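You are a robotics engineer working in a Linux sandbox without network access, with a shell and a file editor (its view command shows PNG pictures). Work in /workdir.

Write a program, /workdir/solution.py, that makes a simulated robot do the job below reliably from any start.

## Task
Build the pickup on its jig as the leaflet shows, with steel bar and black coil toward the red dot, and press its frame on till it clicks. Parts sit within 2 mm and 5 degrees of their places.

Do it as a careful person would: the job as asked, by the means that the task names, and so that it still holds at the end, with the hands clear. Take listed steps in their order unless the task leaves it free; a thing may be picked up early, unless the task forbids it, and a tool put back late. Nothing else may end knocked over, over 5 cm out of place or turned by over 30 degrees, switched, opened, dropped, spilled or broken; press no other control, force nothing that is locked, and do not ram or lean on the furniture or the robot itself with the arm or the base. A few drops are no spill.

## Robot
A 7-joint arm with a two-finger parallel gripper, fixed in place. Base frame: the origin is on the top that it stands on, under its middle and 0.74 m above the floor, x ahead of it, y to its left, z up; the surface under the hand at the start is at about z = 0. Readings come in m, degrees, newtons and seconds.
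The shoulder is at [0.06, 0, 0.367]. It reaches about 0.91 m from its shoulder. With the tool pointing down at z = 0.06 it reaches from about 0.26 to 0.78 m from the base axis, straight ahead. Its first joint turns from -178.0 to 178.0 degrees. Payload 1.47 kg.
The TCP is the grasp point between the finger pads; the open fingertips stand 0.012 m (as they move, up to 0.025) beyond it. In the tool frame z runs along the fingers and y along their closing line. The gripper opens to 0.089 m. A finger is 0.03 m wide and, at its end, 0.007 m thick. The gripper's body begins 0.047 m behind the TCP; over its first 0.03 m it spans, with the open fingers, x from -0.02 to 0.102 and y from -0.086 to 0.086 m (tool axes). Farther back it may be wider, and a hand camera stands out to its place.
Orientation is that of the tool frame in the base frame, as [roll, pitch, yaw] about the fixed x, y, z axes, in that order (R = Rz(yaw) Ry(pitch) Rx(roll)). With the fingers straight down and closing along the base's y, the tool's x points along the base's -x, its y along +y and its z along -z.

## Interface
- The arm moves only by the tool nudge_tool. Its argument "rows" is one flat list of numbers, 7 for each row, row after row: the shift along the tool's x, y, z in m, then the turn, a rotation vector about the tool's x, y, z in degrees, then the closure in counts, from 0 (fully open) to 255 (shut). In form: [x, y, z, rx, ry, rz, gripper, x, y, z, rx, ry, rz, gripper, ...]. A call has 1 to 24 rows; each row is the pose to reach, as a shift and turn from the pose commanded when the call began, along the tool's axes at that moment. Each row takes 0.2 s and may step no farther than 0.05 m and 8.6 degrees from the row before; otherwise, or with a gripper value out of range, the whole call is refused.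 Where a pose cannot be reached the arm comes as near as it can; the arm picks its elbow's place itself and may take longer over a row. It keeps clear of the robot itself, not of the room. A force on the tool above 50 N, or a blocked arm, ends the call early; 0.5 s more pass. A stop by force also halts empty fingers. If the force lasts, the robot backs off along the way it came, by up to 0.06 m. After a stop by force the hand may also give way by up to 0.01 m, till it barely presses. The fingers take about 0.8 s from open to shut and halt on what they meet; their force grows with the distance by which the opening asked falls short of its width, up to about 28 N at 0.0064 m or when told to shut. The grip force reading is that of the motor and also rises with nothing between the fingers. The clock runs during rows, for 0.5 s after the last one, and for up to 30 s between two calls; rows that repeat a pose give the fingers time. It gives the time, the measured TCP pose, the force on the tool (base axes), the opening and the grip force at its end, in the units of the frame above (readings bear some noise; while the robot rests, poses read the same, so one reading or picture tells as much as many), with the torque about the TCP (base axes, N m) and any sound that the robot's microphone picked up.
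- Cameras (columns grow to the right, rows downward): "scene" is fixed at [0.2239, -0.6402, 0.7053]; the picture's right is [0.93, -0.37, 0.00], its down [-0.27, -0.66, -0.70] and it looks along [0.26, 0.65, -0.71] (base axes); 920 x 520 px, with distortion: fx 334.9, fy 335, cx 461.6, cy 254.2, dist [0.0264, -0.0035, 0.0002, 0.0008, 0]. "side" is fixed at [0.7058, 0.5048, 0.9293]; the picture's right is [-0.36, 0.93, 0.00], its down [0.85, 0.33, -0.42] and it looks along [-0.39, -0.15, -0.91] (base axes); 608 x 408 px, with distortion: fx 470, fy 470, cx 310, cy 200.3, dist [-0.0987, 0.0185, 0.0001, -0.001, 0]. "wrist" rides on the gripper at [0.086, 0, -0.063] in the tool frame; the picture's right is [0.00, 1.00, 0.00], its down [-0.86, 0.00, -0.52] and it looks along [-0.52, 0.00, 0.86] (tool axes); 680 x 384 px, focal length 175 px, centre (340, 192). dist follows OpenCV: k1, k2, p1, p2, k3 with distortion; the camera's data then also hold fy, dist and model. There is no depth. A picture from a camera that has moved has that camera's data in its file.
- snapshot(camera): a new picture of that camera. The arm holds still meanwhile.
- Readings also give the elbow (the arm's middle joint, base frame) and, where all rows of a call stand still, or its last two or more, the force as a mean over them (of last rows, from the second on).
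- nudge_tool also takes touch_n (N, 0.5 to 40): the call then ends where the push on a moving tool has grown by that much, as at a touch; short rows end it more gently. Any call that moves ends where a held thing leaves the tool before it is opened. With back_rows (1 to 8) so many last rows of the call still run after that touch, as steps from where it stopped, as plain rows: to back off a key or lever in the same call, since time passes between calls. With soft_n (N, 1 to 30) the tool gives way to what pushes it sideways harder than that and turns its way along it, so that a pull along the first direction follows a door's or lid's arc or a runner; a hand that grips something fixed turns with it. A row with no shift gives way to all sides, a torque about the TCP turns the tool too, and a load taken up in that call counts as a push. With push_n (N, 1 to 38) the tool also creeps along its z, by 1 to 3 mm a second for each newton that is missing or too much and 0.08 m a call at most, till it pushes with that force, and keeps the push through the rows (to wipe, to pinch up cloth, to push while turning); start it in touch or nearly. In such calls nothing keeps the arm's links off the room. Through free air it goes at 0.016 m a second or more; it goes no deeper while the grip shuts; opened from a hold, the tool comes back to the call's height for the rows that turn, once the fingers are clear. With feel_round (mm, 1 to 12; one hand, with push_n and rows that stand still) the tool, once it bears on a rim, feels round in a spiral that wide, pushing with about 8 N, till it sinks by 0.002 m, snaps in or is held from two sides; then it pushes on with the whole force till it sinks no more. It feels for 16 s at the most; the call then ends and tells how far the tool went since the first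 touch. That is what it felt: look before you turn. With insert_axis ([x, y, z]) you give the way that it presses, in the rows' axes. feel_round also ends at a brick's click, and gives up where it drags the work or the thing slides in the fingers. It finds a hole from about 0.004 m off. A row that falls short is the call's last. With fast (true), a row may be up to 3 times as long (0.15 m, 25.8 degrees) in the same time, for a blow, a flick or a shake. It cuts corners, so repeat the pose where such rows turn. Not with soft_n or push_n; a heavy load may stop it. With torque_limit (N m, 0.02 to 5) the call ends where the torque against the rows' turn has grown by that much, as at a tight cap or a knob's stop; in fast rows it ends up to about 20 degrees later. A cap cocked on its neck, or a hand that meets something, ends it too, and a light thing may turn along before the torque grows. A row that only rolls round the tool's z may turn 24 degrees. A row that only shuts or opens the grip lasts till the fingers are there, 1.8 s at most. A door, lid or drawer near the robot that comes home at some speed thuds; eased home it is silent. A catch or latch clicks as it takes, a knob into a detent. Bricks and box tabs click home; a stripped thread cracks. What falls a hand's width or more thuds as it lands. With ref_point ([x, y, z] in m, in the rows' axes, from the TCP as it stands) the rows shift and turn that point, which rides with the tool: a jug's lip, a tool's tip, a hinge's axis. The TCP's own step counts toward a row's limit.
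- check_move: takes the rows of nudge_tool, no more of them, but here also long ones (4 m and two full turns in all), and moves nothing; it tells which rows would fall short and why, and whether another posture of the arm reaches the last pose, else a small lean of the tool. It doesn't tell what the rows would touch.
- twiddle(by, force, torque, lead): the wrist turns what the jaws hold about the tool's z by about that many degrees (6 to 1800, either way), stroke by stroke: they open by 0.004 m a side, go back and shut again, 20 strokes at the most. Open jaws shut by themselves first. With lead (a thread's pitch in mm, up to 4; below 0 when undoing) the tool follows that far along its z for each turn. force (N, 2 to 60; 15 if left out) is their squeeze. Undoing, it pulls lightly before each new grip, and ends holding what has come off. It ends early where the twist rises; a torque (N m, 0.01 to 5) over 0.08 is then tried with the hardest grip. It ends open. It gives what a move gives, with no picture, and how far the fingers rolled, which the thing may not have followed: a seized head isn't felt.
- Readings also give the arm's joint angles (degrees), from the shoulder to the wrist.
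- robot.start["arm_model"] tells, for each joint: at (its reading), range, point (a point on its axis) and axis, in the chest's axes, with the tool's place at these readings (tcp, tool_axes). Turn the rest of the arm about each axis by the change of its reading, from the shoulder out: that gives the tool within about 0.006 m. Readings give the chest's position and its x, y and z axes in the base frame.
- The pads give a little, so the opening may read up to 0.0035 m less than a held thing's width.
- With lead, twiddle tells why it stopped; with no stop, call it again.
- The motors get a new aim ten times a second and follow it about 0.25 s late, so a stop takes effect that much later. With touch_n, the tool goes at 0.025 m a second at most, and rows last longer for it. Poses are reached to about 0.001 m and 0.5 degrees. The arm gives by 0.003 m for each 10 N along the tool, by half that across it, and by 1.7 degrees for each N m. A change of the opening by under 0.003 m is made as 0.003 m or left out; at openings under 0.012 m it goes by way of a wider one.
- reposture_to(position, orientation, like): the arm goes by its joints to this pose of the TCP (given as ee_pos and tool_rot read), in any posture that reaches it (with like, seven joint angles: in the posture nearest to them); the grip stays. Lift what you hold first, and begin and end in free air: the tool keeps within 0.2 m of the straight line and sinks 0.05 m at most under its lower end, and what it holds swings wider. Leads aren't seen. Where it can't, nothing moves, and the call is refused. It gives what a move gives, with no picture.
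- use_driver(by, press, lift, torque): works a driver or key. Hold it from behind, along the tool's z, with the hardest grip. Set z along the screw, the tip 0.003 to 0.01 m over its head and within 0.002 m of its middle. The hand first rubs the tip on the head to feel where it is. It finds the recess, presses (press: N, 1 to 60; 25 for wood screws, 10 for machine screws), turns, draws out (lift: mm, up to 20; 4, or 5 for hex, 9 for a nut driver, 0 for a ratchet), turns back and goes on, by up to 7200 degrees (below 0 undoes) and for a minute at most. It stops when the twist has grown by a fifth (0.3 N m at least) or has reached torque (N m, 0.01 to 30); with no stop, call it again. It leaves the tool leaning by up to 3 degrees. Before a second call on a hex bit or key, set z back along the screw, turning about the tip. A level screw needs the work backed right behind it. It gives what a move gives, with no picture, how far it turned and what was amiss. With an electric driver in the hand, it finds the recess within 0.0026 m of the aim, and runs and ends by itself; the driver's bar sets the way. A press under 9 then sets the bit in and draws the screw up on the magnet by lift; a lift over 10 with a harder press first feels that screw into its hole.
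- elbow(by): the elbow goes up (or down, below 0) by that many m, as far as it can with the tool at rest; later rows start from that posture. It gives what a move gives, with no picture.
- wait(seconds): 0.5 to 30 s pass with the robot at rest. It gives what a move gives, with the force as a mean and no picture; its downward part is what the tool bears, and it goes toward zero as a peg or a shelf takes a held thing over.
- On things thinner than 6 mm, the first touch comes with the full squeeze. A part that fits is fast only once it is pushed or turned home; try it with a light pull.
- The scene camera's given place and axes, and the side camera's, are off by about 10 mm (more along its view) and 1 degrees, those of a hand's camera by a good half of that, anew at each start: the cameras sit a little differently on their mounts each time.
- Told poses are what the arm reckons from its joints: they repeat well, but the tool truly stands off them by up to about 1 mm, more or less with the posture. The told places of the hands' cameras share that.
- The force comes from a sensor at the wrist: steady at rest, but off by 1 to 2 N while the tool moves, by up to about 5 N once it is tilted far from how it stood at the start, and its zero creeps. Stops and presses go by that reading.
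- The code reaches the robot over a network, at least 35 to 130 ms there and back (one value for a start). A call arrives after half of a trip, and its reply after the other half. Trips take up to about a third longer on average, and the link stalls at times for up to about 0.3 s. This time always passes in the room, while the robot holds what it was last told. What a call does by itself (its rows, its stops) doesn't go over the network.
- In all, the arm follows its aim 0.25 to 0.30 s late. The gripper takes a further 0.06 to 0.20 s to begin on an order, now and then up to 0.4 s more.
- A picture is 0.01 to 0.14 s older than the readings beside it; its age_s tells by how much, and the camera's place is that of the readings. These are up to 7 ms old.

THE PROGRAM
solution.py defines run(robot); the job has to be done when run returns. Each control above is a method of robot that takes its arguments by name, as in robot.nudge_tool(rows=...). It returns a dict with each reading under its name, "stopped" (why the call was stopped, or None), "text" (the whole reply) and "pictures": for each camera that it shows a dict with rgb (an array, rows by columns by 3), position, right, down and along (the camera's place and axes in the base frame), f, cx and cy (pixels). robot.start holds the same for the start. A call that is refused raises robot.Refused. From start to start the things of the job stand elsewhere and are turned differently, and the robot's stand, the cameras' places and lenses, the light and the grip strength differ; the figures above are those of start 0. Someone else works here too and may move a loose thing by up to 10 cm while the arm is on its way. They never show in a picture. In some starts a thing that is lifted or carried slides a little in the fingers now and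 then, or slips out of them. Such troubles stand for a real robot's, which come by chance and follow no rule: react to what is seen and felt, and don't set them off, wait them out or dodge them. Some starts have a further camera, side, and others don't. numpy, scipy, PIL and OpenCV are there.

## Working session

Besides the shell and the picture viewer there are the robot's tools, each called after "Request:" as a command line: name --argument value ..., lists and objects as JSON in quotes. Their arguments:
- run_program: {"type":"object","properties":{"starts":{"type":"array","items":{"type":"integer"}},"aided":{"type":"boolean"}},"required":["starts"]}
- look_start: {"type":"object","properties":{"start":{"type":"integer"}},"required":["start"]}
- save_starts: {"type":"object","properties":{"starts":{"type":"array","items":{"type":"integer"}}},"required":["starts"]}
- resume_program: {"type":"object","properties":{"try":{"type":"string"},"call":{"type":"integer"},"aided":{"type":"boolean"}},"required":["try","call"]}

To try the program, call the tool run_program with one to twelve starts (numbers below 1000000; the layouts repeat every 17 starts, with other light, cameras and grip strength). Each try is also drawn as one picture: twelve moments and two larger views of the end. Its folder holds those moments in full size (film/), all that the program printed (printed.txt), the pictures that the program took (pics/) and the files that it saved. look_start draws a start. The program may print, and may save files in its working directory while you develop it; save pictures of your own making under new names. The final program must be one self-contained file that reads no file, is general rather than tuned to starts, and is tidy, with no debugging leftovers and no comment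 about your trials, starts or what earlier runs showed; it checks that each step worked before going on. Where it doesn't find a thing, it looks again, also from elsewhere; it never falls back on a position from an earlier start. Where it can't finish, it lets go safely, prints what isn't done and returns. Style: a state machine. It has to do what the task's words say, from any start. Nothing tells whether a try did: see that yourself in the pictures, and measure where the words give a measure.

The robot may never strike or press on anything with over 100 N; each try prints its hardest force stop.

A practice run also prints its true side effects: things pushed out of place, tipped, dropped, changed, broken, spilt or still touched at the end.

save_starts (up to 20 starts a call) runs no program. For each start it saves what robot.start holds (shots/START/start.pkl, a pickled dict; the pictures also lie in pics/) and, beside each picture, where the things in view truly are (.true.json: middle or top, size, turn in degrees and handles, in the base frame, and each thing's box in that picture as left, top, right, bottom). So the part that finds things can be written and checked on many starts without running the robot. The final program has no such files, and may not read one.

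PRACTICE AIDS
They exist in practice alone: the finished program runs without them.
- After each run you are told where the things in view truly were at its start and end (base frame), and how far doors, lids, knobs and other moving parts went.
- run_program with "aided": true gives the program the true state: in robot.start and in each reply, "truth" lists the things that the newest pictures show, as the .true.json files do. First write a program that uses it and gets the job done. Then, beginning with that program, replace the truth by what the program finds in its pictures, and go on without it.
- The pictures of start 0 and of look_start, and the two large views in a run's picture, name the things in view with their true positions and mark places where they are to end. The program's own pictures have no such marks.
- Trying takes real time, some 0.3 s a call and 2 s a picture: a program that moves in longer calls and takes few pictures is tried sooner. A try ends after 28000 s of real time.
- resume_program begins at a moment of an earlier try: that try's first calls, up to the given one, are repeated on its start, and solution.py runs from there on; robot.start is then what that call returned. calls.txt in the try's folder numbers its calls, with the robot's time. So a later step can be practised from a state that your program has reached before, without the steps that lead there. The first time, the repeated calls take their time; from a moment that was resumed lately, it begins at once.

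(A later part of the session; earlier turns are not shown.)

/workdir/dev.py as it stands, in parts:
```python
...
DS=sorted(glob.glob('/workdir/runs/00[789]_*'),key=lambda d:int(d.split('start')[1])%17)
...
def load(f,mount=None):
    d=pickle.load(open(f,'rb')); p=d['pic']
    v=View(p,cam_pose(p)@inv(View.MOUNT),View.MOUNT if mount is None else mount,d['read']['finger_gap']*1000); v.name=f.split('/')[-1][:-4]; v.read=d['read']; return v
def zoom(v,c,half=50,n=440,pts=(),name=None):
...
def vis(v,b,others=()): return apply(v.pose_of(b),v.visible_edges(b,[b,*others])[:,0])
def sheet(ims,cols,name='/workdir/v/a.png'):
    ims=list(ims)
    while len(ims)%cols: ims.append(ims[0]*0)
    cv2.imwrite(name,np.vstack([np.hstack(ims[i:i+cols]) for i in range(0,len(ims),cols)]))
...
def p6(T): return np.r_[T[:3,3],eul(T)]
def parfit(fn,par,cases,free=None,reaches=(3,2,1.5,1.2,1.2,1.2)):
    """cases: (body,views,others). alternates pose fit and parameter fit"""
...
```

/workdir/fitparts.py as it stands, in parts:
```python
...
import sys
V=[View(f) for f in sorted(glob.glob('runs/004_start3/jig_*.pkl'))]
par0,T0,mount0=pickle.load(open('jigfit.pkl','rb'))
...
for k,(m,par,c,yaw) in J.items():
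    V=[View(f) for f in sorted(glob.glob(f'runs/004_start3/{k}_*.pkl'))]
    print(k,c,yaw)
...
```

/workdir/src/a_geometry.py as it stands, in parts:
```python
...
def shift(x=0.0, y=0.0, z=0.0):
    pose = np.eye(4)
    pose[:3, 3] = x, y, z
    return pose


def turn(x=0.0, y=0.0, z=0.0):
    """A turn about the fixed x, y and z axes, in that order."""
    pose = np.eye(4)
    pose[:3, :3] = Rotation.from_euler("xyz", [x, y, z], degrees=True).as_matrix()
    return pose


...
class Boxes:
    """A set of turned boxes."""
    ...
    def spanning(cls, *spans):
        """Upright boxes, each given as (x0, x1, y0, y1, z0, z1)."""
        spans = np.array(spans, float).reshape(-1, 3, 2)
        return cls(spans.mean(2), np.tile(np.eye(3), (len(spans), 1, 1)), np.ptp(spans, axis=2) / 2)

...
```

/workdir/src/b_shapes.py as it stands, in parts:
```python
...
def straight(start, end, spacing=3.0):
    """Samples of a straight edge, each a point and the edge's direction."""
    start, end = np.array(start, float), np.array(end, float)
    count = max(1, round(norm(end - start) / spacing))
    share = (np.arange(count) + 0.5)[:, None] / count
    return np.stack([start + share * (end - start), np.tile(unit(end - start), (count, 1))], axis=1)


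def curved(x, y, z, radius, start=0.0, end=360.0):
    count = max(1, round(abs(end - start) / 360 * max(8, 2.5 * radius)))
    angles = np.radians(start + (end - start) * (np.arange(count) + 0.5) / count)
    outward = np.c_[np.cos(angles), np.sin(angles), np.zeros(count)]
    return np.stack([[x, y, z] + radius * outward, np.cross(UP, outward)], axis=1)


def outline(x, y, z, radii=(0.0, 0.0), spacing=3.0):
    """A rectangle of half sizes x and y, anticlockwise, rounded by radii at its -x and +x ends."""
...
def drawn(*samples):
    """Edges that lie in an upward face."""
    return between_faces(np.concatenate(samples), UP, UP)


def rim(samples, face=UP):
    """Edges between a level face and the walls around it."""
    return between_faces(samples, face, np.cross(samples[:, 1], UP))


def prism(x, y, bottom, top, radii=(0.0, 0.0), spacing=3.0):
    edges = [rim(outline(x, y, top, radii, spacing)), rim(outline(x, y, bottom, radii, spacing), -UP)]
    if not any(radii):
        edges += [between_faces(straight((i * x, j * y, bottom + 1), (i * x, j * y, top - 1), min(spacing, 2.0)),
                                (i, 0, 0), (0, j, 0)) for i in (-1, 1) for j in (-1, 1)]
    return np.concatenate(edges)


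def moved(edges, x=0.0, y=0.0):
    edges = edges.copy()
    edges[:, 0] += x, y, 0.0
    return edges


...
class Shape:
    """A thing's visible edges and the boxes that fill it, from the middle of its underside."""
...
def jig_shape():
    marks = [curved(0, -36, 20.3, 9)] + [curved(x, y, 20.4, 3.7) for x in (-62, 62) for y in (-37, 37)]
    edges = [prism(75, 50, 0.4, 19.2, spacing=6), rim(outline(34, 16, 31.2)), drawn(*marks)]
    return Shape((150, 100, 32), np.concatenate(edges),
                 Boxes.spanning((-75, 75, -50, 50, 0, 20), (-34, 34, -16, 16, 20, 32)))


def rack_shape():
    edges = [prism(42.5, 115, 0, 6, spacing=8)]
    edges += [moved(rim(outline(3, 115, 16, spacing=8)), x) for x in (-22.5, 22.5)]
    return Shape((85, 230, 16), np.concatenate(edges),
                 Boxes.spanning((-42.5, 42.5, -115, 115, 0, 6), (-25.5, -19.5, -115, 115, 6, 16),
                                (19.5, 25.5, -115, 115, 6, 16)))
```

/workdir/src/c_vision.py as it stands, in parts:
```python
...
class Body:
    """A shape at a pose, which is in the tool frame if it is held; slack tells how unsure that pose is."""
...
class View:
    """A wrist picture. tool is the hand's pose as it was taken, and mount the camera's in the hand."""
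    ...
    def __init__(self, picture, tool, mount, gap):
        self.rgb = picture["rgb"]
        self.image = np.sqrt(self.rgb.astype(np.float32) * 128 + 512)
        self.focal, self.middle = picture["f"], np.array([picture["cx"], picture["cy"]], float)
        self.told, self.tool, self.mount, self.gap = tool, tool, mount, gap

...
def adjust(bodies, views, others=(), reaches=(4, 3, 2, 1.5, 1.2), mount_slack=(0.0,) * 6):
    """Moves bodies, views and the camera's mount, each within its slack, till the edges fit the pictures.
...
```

View /workdir/v/a.png

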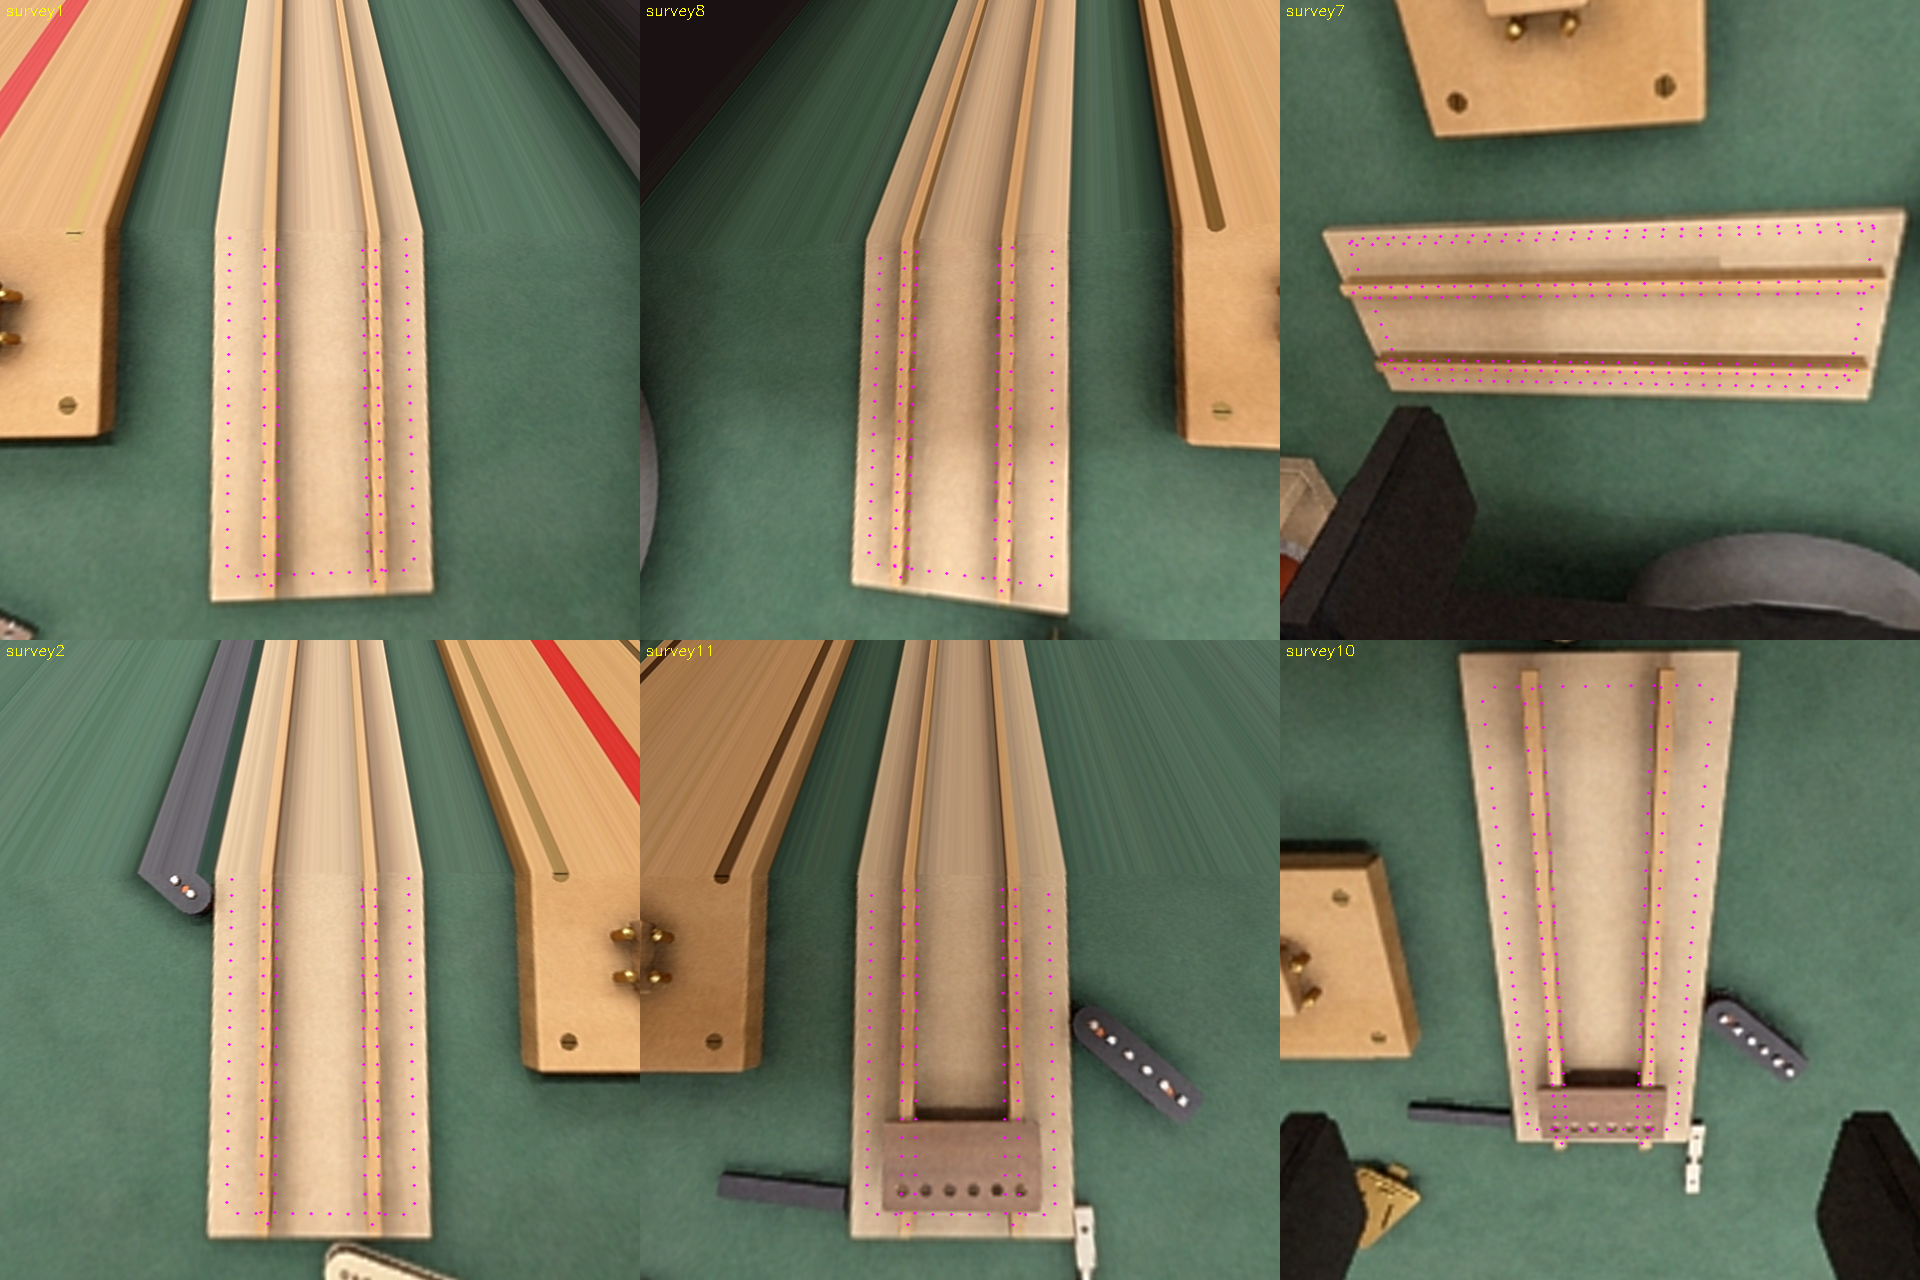

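```bash
cd /workdir; sed -i "s/d\['read'\]\['finger_gap'\]\*1000/d['read'].get('finger_gap',0.0888)*1000/" dev.py
python3 - <<'E'
import re
s=open('/workdir/src/b_shapes.py').read()
s=s[:s.index('def rack_shape')]+'''def rack_shape():
    edges = [prism(50, 125, 0, 6, spacing=8)]
    edges += [moved(rim(outline(2.5, 120, 16, spacing=8)), x) for x in (-24, 24)]
    return Shape((100, 250, 16), np.concatenate(edges),
                 Boxes.spanning((-50, 50, -125, 125, 0, 6), (-26.5, -21.5, -120, 120, 6, 16),
                                (21.5, 26.5, -120, 120, 6, 16)))
'''
open('/workdir/src/b_shapes.py','w').write(s)
E
cat > t1.py <<'E'
from dev import *
cal=pickle.load(open('cal.pkl','rb'))
def rack(hx,hy,h,rx,rw,ry,rz,cx):
    e=[prism(hx,hy,0.,h,spacing=8)]+[moved(rim(outline(rw,ry,rz,spacing=8)),x) for x in(-rx,rx)]
    return Shape((100,250,16),moved(np.concatenate(e),cx),rack_shape().boxes)
def jigf(hx,hy,z,z0,bx,by,bz,dr,dy,dz,sx,sy,sz,sr):
    marks = [curved(0, dy, dz, dr)] + [curved(x, y, sz, sr) for x in (-sx, sx) for y in (-sy, sy)]
    edges = [prism(hx, hy, z0, z, spacing=6), rim(outline(bx, by, bz)), drawn(*marks)]
    return Shape((150, 100, 32), np.concatenate(edges),jig_shape().boxes)
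for p in (0.5,1,1.5,2.2):
  print('p',p); cases=[];rc=[]
  for d in (DS[0],DS[3],DS[7],DS[11]):
    J,m=cal[d]
    jig=Body(jig_shape(),J,(1,1,0,0,0,1))
    V=[load(f,m) for f in sorted(glob.glob(d+'/survey*.pkl')+glob.glob(d+'/jig*.pkl'))]
    for v in V: v.image=((v.rgb/128.)**p*128/p**.5).astype(np.float32)
    adjust([jig],V,reaches=(2,1.5,1.2),mount_slack=(6,6,6,.7,.7,.7)); print(V[0].mount[:3,3]-View.MOUNT[:3,3],end='')
    cases.append((Body(None,jig.pose),V,[])); rc+=[(Body(None,jig.pose@turn(z=a)@shift(170)),V,[jig]) for a in(0,180)]
  print()
  parfit(jigf,dict(hx=75,hy=50,z=19.2,z0=.4,bx=34,by=16,bz=31.2,dr=9,dy=-36,dz=20.3,sx=62,sy=37,sz=20.4,sr=3.7),cases,reaches=(1.5,1.2,1.2))
  parfit(rack,dict(hx=50,hy=125,h=6,rx=24,rw=2.5,ry=120,rz=16,cx=0),rc,reaches=(1.5,1.2,1.2))
E
python3 t1.py; python3 t2.py
```

```text
p 0.5
[ 1.63 -5.88 -1.99][-0.47  3.55  4.04][ 6.25  1.38 -6.42][-2.66 -3.83 -3.72]
{'hx': 74.99, 'hy': 49.95, 'z': 19.3, 'z0': 0.83, 'bx': 33.98, 'by': 15.89, 'bz': 31.06, 'dr': 8.86, 'dy': -36.05, 'dz': 20.27, 'sx': 62.18, 'sy': 37.11, 'sz': 20.3, 'sr': 3.56} mad 0.142
{'hx': 50.18, 'hy': 125.4, 'h': 5.6, 'rx': 24.1, 'rw': 2.83, 'ry': 120.61, 'rz': 15.6, 'cx': 0.62} mad 0.249
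p 1
[ 1.74 -5.89 -2.17][-0.4   3.57  3.89][ 6.31  1.36 -6.52][-2.38 -3.84 -3.96]
{'hx': 74.99, 'hy': 49.93, 'z': 19.3, 'z0': 0.75, 'bx': 33.93, 'by': 15.85, 'bz': 31.11, 'dr': 8.91, 'dy': -36.07, 'dz': 20.26, 'sx': 62.24, 'sy': 37.15, 'sz': 20.28, 'sr': 3.62} mad 0.133
{'hx': 50.16, 'hy': 125.47, 'h': 5.57, 'rx': 24.13, 'rw': 2.81, 'ry': 120.65, 'rz': 15.6, 'cx': 0.79} mad 0.232
p 1.5
[ 1.86 -5.9  -2.32][-0.34  3.6   3.76][ 6.37  1.35 -6.61][-2.2  -3.83 -4.19]
{'hx': 74.99, 'hy': 49.91, 'z': 19.29, 'z0': 0.77, 'bx': 33.9, 'by': 15.81, 'bz': 31.15, 'dr': 8.96, 'dy': -36.08, 'dz': 20.25, 'sx': 62.28, 'sy': 37.18, 'sz': 20.29, 'sr': 3.66} mad 0.134
{'hx': 50.12, 'hy': 125.51, 'h': 5.57, 'rx': 24.15, 'rw': 2.79, 'ry': 120.69, 'rz': 15.62, 'cx': 0.9} mad 0.227
p 2.2
[ 2.   -5.92 -2.51][-0.24  3.62  3.61][ 6.47  1.36 -6.72][-2.02 -3.83 -4.42]
{'hx': 74.98, 'hy': 49.89, 'z': 19.29, 'z0': 0.9, 'bx': 33.87, 'by': 15.77, 'bz': 31.2, 'dr': 8.99, 'dy': -36.1, 'dz': 20.26, 'sx': 62.34, 'sy': 37.22, 'sz': 20.3, 'sr': 3.7} mad 0.139
{'hx': 50.06, 'hy': 125.55, 'h': 5.6, 'rx': 24.17, 'rw': 2.73, 'ry': 120.73, 'rz': 15.65, 'cx': 1.02} mad 0.234
[0.91]
[ 1.75 -7.06 -8.89] [450.86  96.93  -0.    -0.     0.    -0.08]
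{'hx': 36.54, 'hy': 21.13, 'z': 8.17, 'ix': 33.95, 'iy': 18.63, 'iz': 10.97, 'fx': 43.57, 'fy': 6.06, 'fz': 1.67, 'px': 20.04, 'py': 9.49, 'pz': 26.72, 'pr': 0.54, 'ex': 31.22, 'ey': 4.51, 'ew': 1.22, 'ez': 12.82, 'rx': 2.5, 'ry': 6.6, 'rw': 0.48, 'rz': 10.09, 'zb': 8.0} mad 0.226
```

View /workdir/v/a.png

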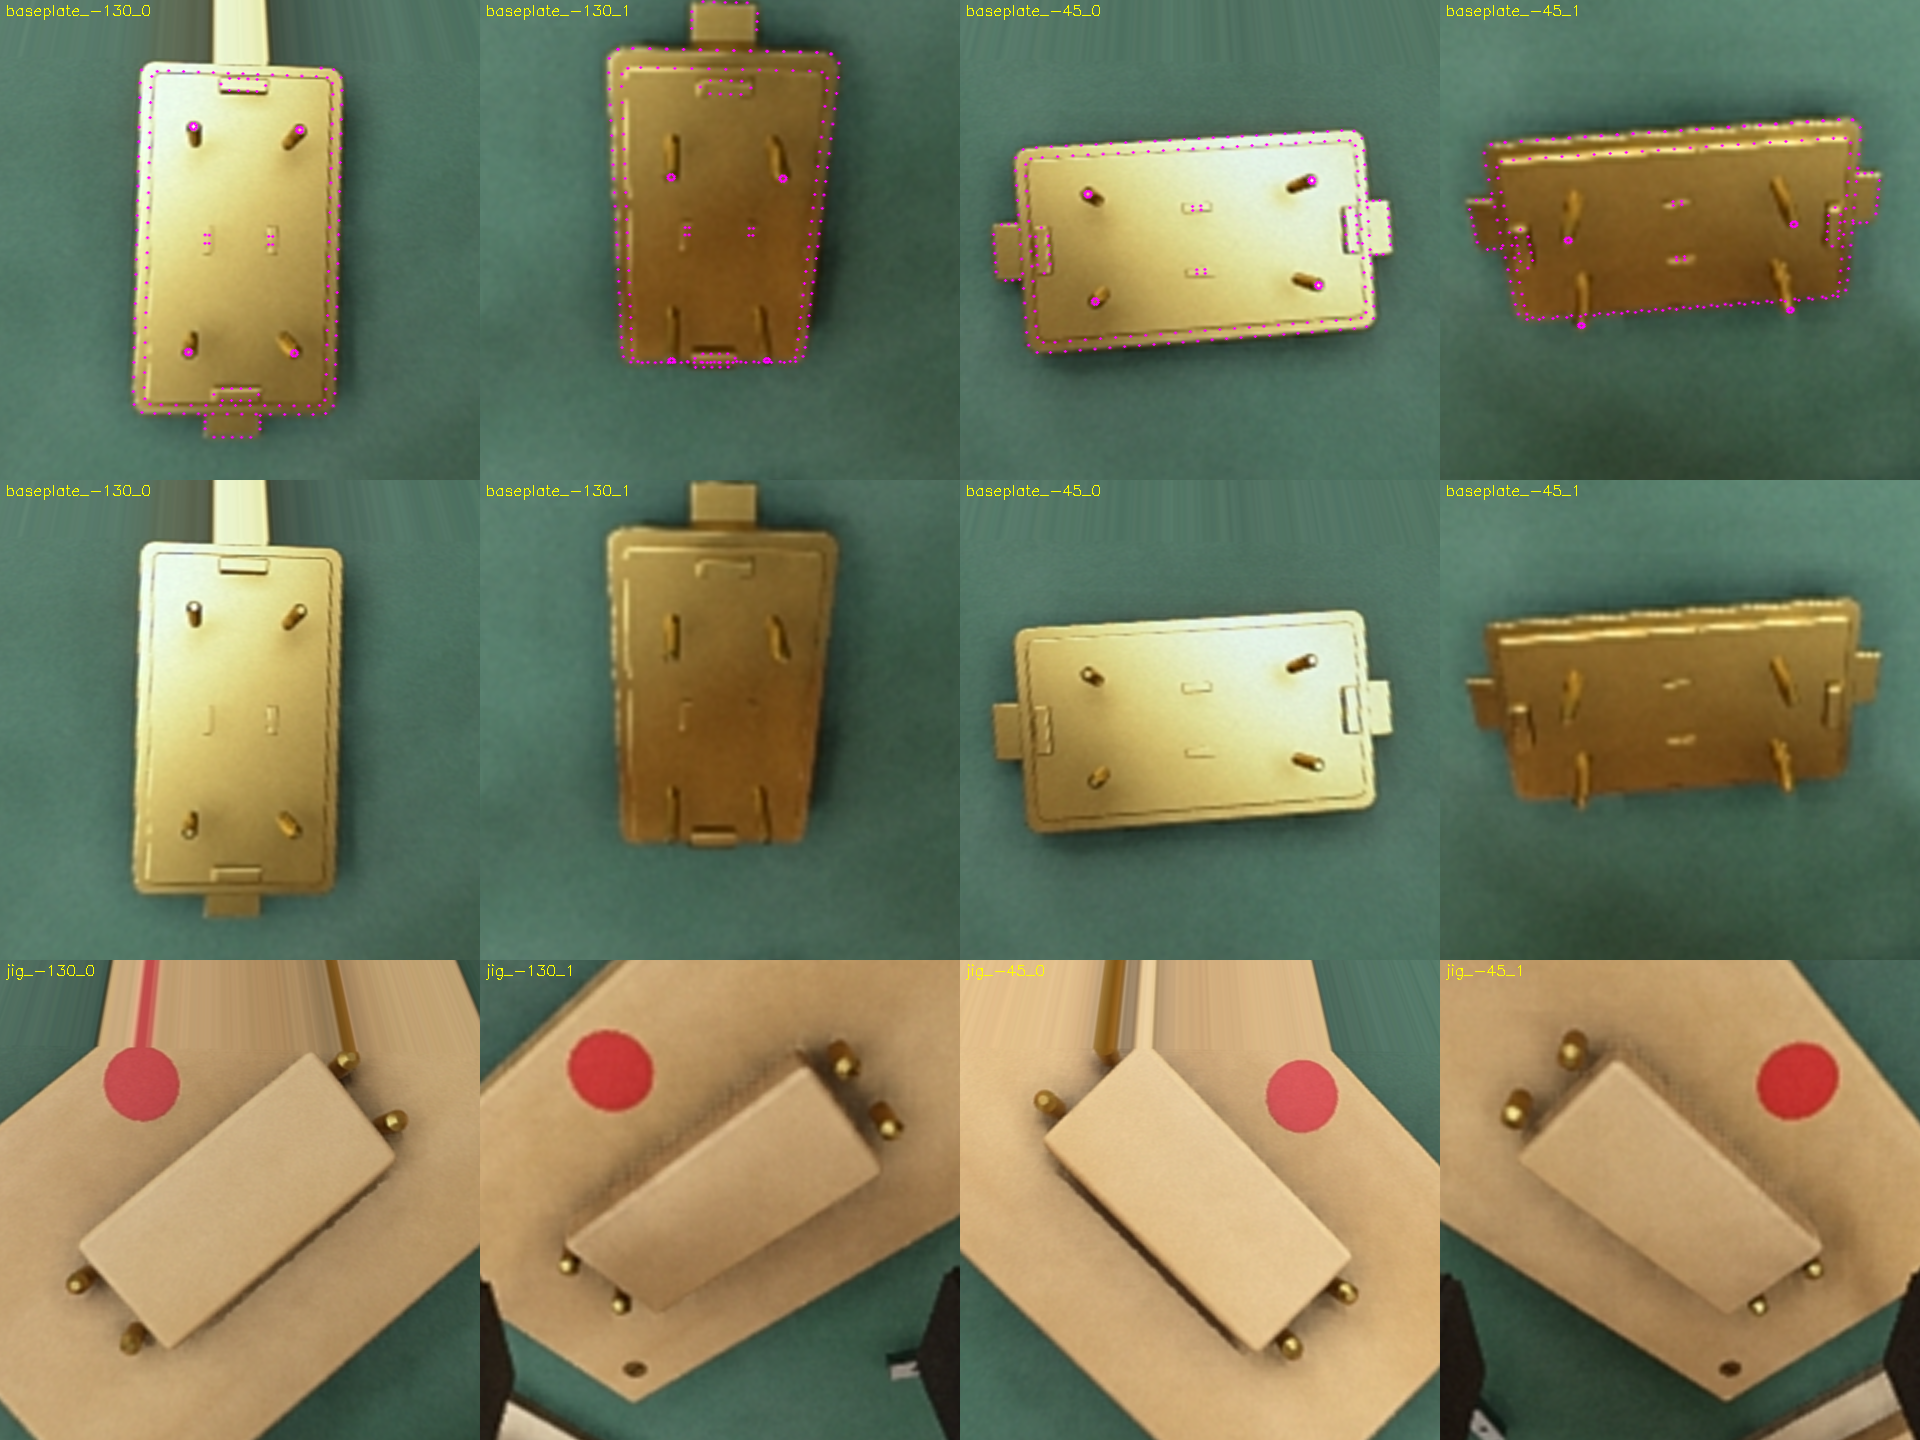

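```bash
cd /workdir; python3 - <<'E'
s=open('/workdir/src/b_shapes.py').read()
s=s.replace("prism(75, 50, 0.4, 19.2, spacing=6), rim(outline(34, 16, 31.2))","prism(74.65, 49.7, 0.8, 19.3, spacing=6), rim(outline(33.8, 15.8, 31.1))").replace("20.3, 9)]","20.25, 8.9)]").replace("20.4, 3.7)","20.3, 3.6)")
open('/workdir/src/b_shapes.py','w').write(s)
s=open('/workdir/src/c_vision.py').read()
s=s.replace("np.sqrt(self.rgb.astype(np.float32) * 128 + 512)","self.rgb.astype(np.float32)")
open('/workdir/src/c_vision.py','w').write(s)
E
cat > t2.py <<'E'
from dev import *
d='runs/004_start3'
jig=Body(jig_shape(),shift(451,96.5,0),(10,10,0,0,0,3))
V=[load(f,View.MOUNT@shift(-6.5,-1.3,-1.4)) for f in sorted(glob.glob(d+'/jig_*.pkl'))]
print(adjust([jig],V,reaches=(12,10,8,6,4,3,2,1.5,1.2),mount_slack=(6,6,6,.7,.7,.7)))
m=V[0].mount; print(m[:3,3]-View.MOUNT[:3,3],p6(jig.pose))
pickle.dump((jig.pose,m),open('cal4.pkl','wb'))
def pins(x,y,z,r,z0,r0):
    return Shape((1,1,1),drawn(*[curved(i*x,j*y,zz,rr) for i in(-1,1) for j in(-1,1) for zz,rr in((z,r),)]),Boxes.spanning())
for z in (33,35,37): parfit(pins,dict(x=39,y=9,z=z,r=1,z0=33,r0=2.2),[(Body(None,jig.pose),V,[jig])],reaches=(2,2,1.5,1.2,1.2))
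def base(hx,hy,z,ix,iy,iz,fx,fy,fz,px,py,pz,pr,ex,ey,ew,ez):
    e=[rim(outline(hx,hy,z,(3,3))),rim(outline(ix,iy,iz,(2,2)))]
    for s in(-1,1):
        e+=[drawn(straight((s*fx,-fy+1,fz),(s*fx,fy-1,fz),2),*[straight((s*38,t*fy,fz),(s*42.5,t*fy,fz),1.5) for t in(-1,1)])]
        e+=[moved(rim(outline(ew,ey,ez,spacing=2)),s*ex)]
        e+=[drawn(curved(s*px,t*py,pz,pr)) for t in(-1,1)]
    return Shape((87,42,27),np.concatenate(e),Boxes.spanning((-36.5,36.5,-21,21,6,8.2)))
def magnet(hx,hy,z,z0): return Shape((58,10,6),prism(hx,hy,z0,z),Boxes.spanning((-29,29,-5,5,0,6)))
def bar(hx,hy,z,z0,px,pr,wx,wy):
    c=(hx+wx)/2
    e=[moved(prism((hx-wx)/2,hy,z0,z),s*c) for s in(-1,1)]
    e=[x[~((abs(x[:,0,0])<wx+.1)&(abs(x[:,0,1])<wy+.6))] for x in e]
    e+=[drawn(curved(s*px,0,z,pr)) for s in(-1,1)]+[rim(straight((s*2.5,s*wy,z),(-s*2.5,s*wy,z),2)) for s in(-1,1)]
    return Shape((58,7.5,6),np.concatenate(e),Boxes.spanning((-29,29,-3.7,3.7,0,6)))
def coil(hx,hy,z,z0,r0,px,pr,sr,sz,cx):
    e=[moved(prism(hx,hy,z0,z,(r0,hy)),cx),drawn(*[curved(s*px,0,z,pr) for s in(-1,1)],*[curved(x,0,sz,sr) for x in range(-25,26,10)])]
    return Shape((67,18,11),np.concatenate(e),Boxes.spanning((-32,32,-9,9,0,11)))
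def plate(hx,hy,z,z0,sy,sr):
    return Shape((68,37,3),np.concatenate([prism(hx,hy,z0,z),drawn(*[curved(x,sy,z,sr) for x in range(-25,26,10)])]),Boxes.spanning((-34,34,-18.5,18.5,0,3)))
def frame(hx,hy,z,z0,ix,iy,r,ri):
    return Shape((73,42,24),np.concatenate([prism(hx,hy,z0,z,(r,r)),drawn(outline(ix,iy,z,(ri,ri)))]),Boxes.spanning((-36.5,36.5,-21,21,0,24)))
C=dict(baseplate=(base,dict(hx=36.5,hy=21,z=8.2,ix=34.3,iy=18.8,iz=9.8,fx=43.5,fy=6,fz=1.6,px=20,py=9.5,pz=26.5,pr=.6,ex=31,ey=4.5,ew=1.2,ez=13),(466,-89,0),49),
 magnet=(magnet,dict(hx=29,hy=5,z=6,z0=0),(538,-9,0),174),
 spacer=(bar,dict(hx=29,hy=3.7,z=6,z0=0,px=20,pr=1.45,wx=3.6,wy=1.6),(675,-44,0),-89),
 bar=(bar,dict(hx=29,hy=3.7,z=6,z0=0,px=20,pr=1.45,wx=3.6,wy=1.6),(433,223,0),154),
 cream=(coil,dict(hx=33.4,hy=9.2,z=11,z0=0,r0=4.7,px=20,pr=1.45,sr=2.2,sz=11,cx=0),(585,243,0),-19),
 black=(coil,dict(hx=33.4,hy=9.2,z=11,z0=0,r0=4.7,px=20,pr=1.45,sr=2.05,sz=14.8,cx=0),(698,50,0),139),
 plate=(plate,dict(hx=34,hy=18.5,z=3,z0=0,sy=-9.5,sr=2.5),(620,7,16),0),
 frame=(frame,dict(hx=36.5,hy=21,z=24,z0=0,ix=31.3,iy=15.8,r=3,ri=2),(323,-78,0),-122))
ims=[]
for k,(fn,par,c,yaw) in C.items():
    V=[load(f,m) for f in sorted(glob.glob(d+f'/{k}_*.pkl'))]
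    b=Body(fn(**par),shift(*c)@turn(z=yaw),(3,3,0,0,0,3)); adjust([b],V); print(k,end=' ')
    par=parfit(fn,par,[(b,V,[])],reaches=(1.5,1.5,1.2,1.2,1.2,1.2))
    ims+=[zoom(v,b.centre,44,440,[vis(v,b)]) for v in (V[0],V[3])]
sheet(ims,4)
E
python3 t2.py
```

```text
[0.95]
[ 1.66 -7.11 -8.46] [450.88  96.89  -0.    -0.     0.    -0.12]
{'x': 39.41, 'y': 8.99, 'z': 31.46, 'r': 0.96, 'z0': 33.0, 'r0': 2.2} mad 0.282
{'x': 39.03, 'y': 8.89, 'z': 33.8, 'r': 1.16, 'z0': 33.0, 'r0': 2.2} mad 0.48
{'x': 39.24, 'y': 8.96, 'z': 35.92, 'r': 0.56, 'z0': 33.0, 'r0': 2.2} mad 0.579
baseplate {'hx': 36.45, 'hy': 21.05, 'z': 8.1, 'ix': 33.95, 'iy': 18.6, 'iz': 10.81, 'fx': 43.49, 'fy': 6.01, 'fz': 1.57, 'px': 19.99, 'py': 9.47, 'pz': 26.81, 'pr': 0.53, 'ex': 31.15, 'ey': 4.55, 'ew': 1.22, 'ez': 12.77} mad 0.23
magnet {'hx': 29.03, 'hy': 5.01, 'z': 5.72, 'z0': 0.6} mad 0.156
spacer {'hx': 29.11, 'hy': 3.86, 'z': 6.11, 'z0': 0.26, 'px': 20.0, 'pr': 1.43, 'wx': 3.9, 'wy': 1.62} mad 0.112
bar {'hx': 29.11, 'hy': 3.8, 'z': 5.87, 'z0': 0.63, 'px': 20.01, 'pr': 1.29, 'wx': 4.08, 'wy': 1.58} mad 0.122Traceback (most recent call last):
  File "/workdir/t2.py", line 45, in <module>
    ims+=[zoom(v,b.centre,44,440,[vis(v,b)]) for v in (V[0],V[3])]
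                                                            ~^^^
IndexError: list index out of range
```

View /workdir/v/a.png

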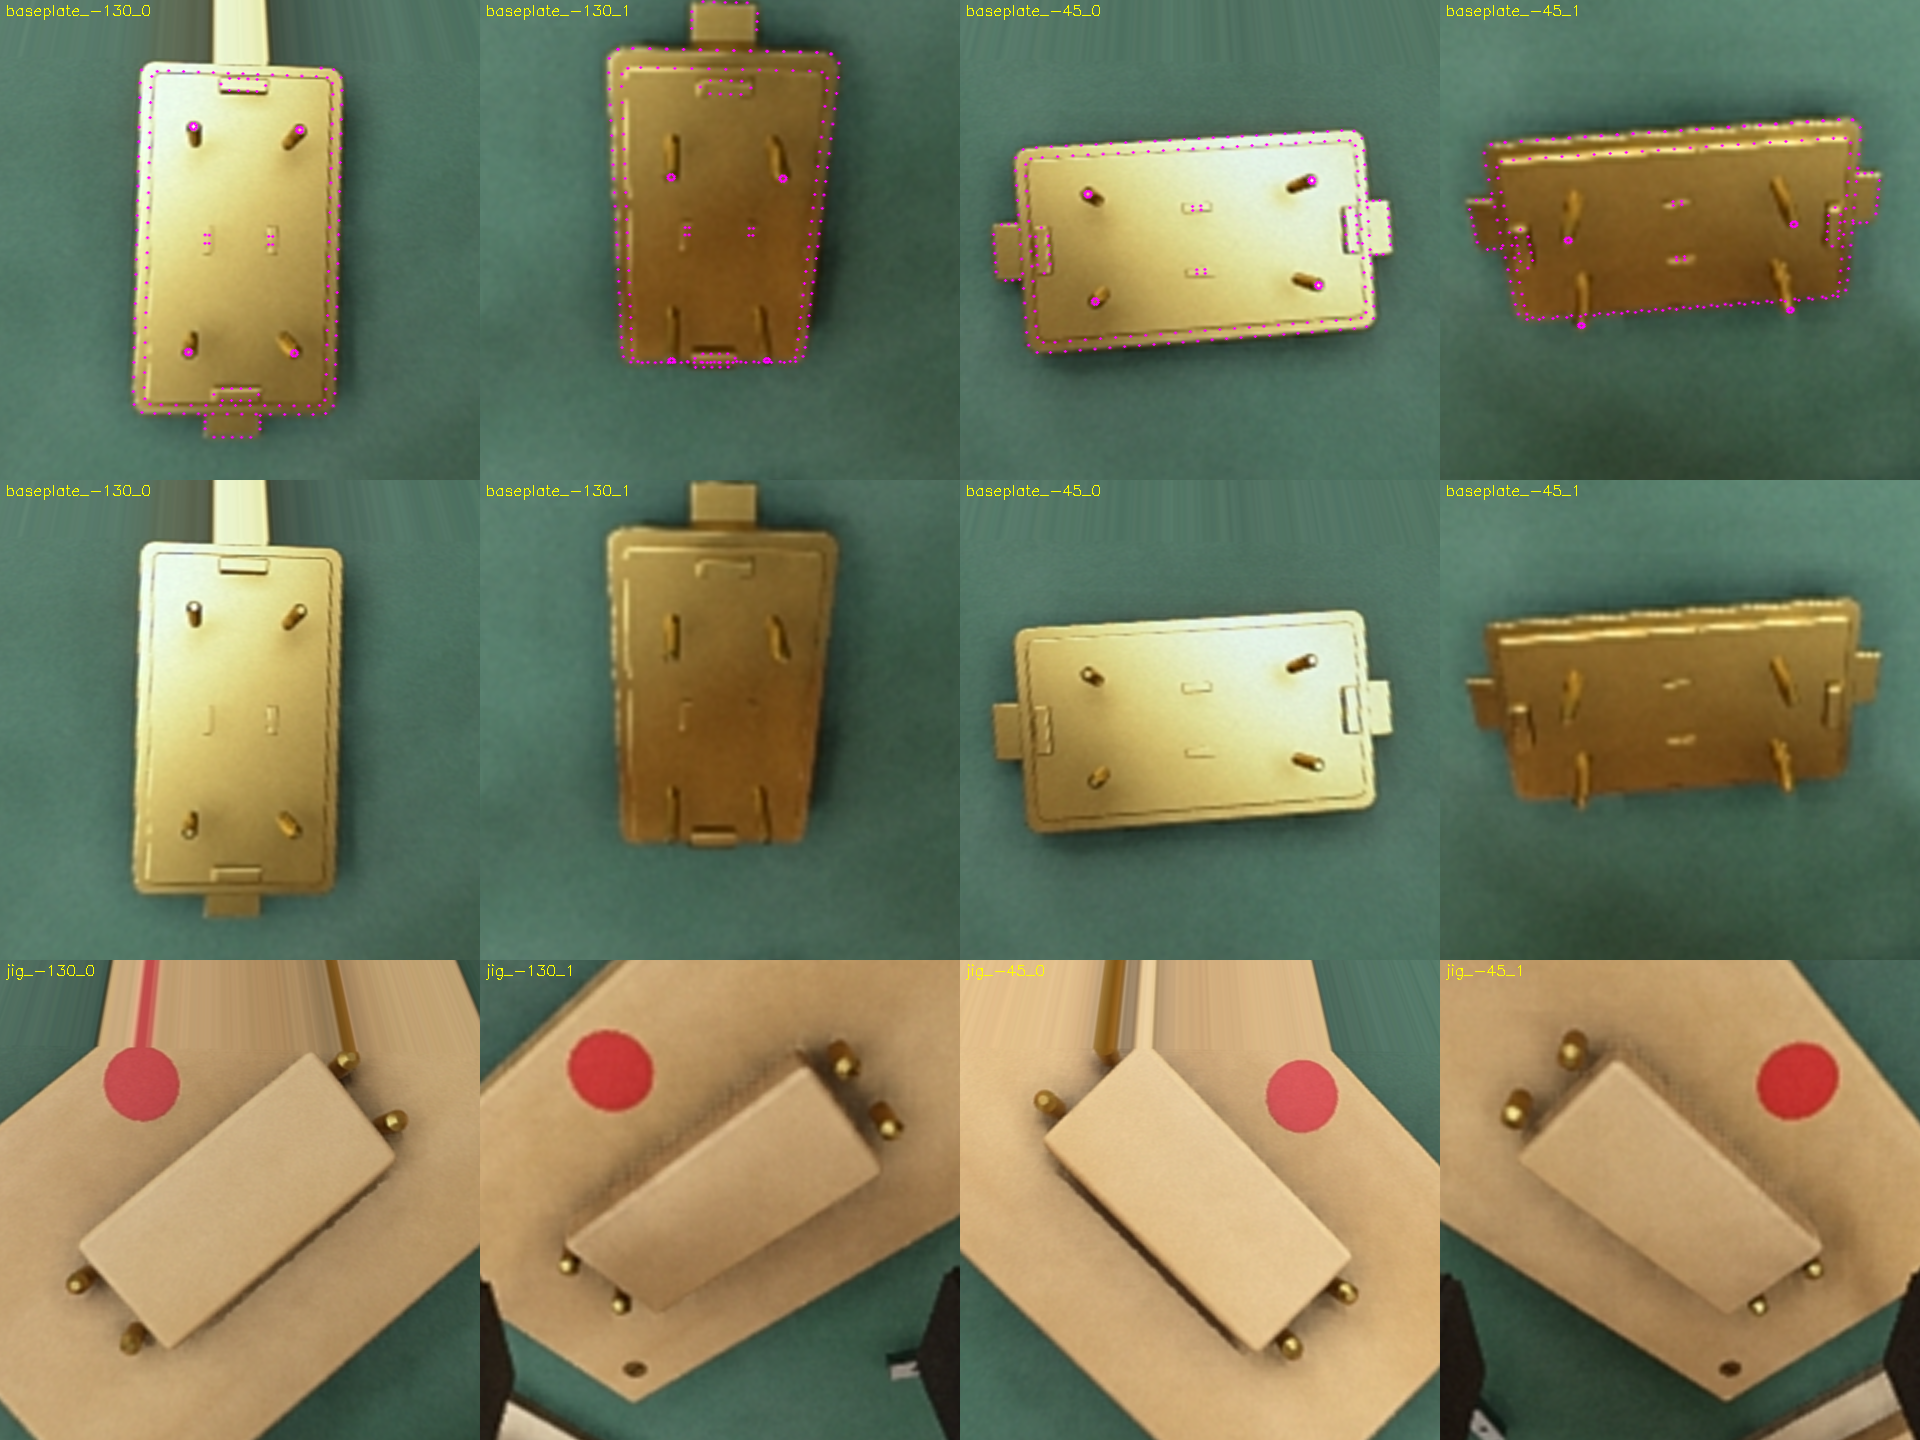

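```bash
cd /workdir; sed -i 's/(V\[0\],V\[3\])/(V[0],V[-1])/' t2.py; python3 t2.py | tail -4
```

```text
cream {'hx': 33.81, 'hy': 9.36, 'z': 10.88, 'z0': 1.23, 'r0': 5.21, 'px': 20.0, 'pr': 1.3, 'sr': 2.22, 'sz': 11.08, 'cx': -0.1} mad 0.085
black {'hx': 33.5, 'hy': 8.97, 'z': 11.34, 'z0': 1.02, 'r0': 4.86, 'px': 19.88, 'pr': 1.57, 'sr': 2.09, 'sz': 14.07, 'cx': 0.06} mad 0.239
plate {'hx': 33.86, 'hy': 18.48, 'z': 2.83, 'z0': 0.35, 'sy': -9.53, 'sr': 2.52} mad 0.172
frame {'hx': 36.51, 'hy': 21.09, 'z': 24.02, 'z0': 0.46, 'ix': 31.32, 'iy': 15.8, 'r': 3.41, 'ri': 2.13} mad 0.116
```

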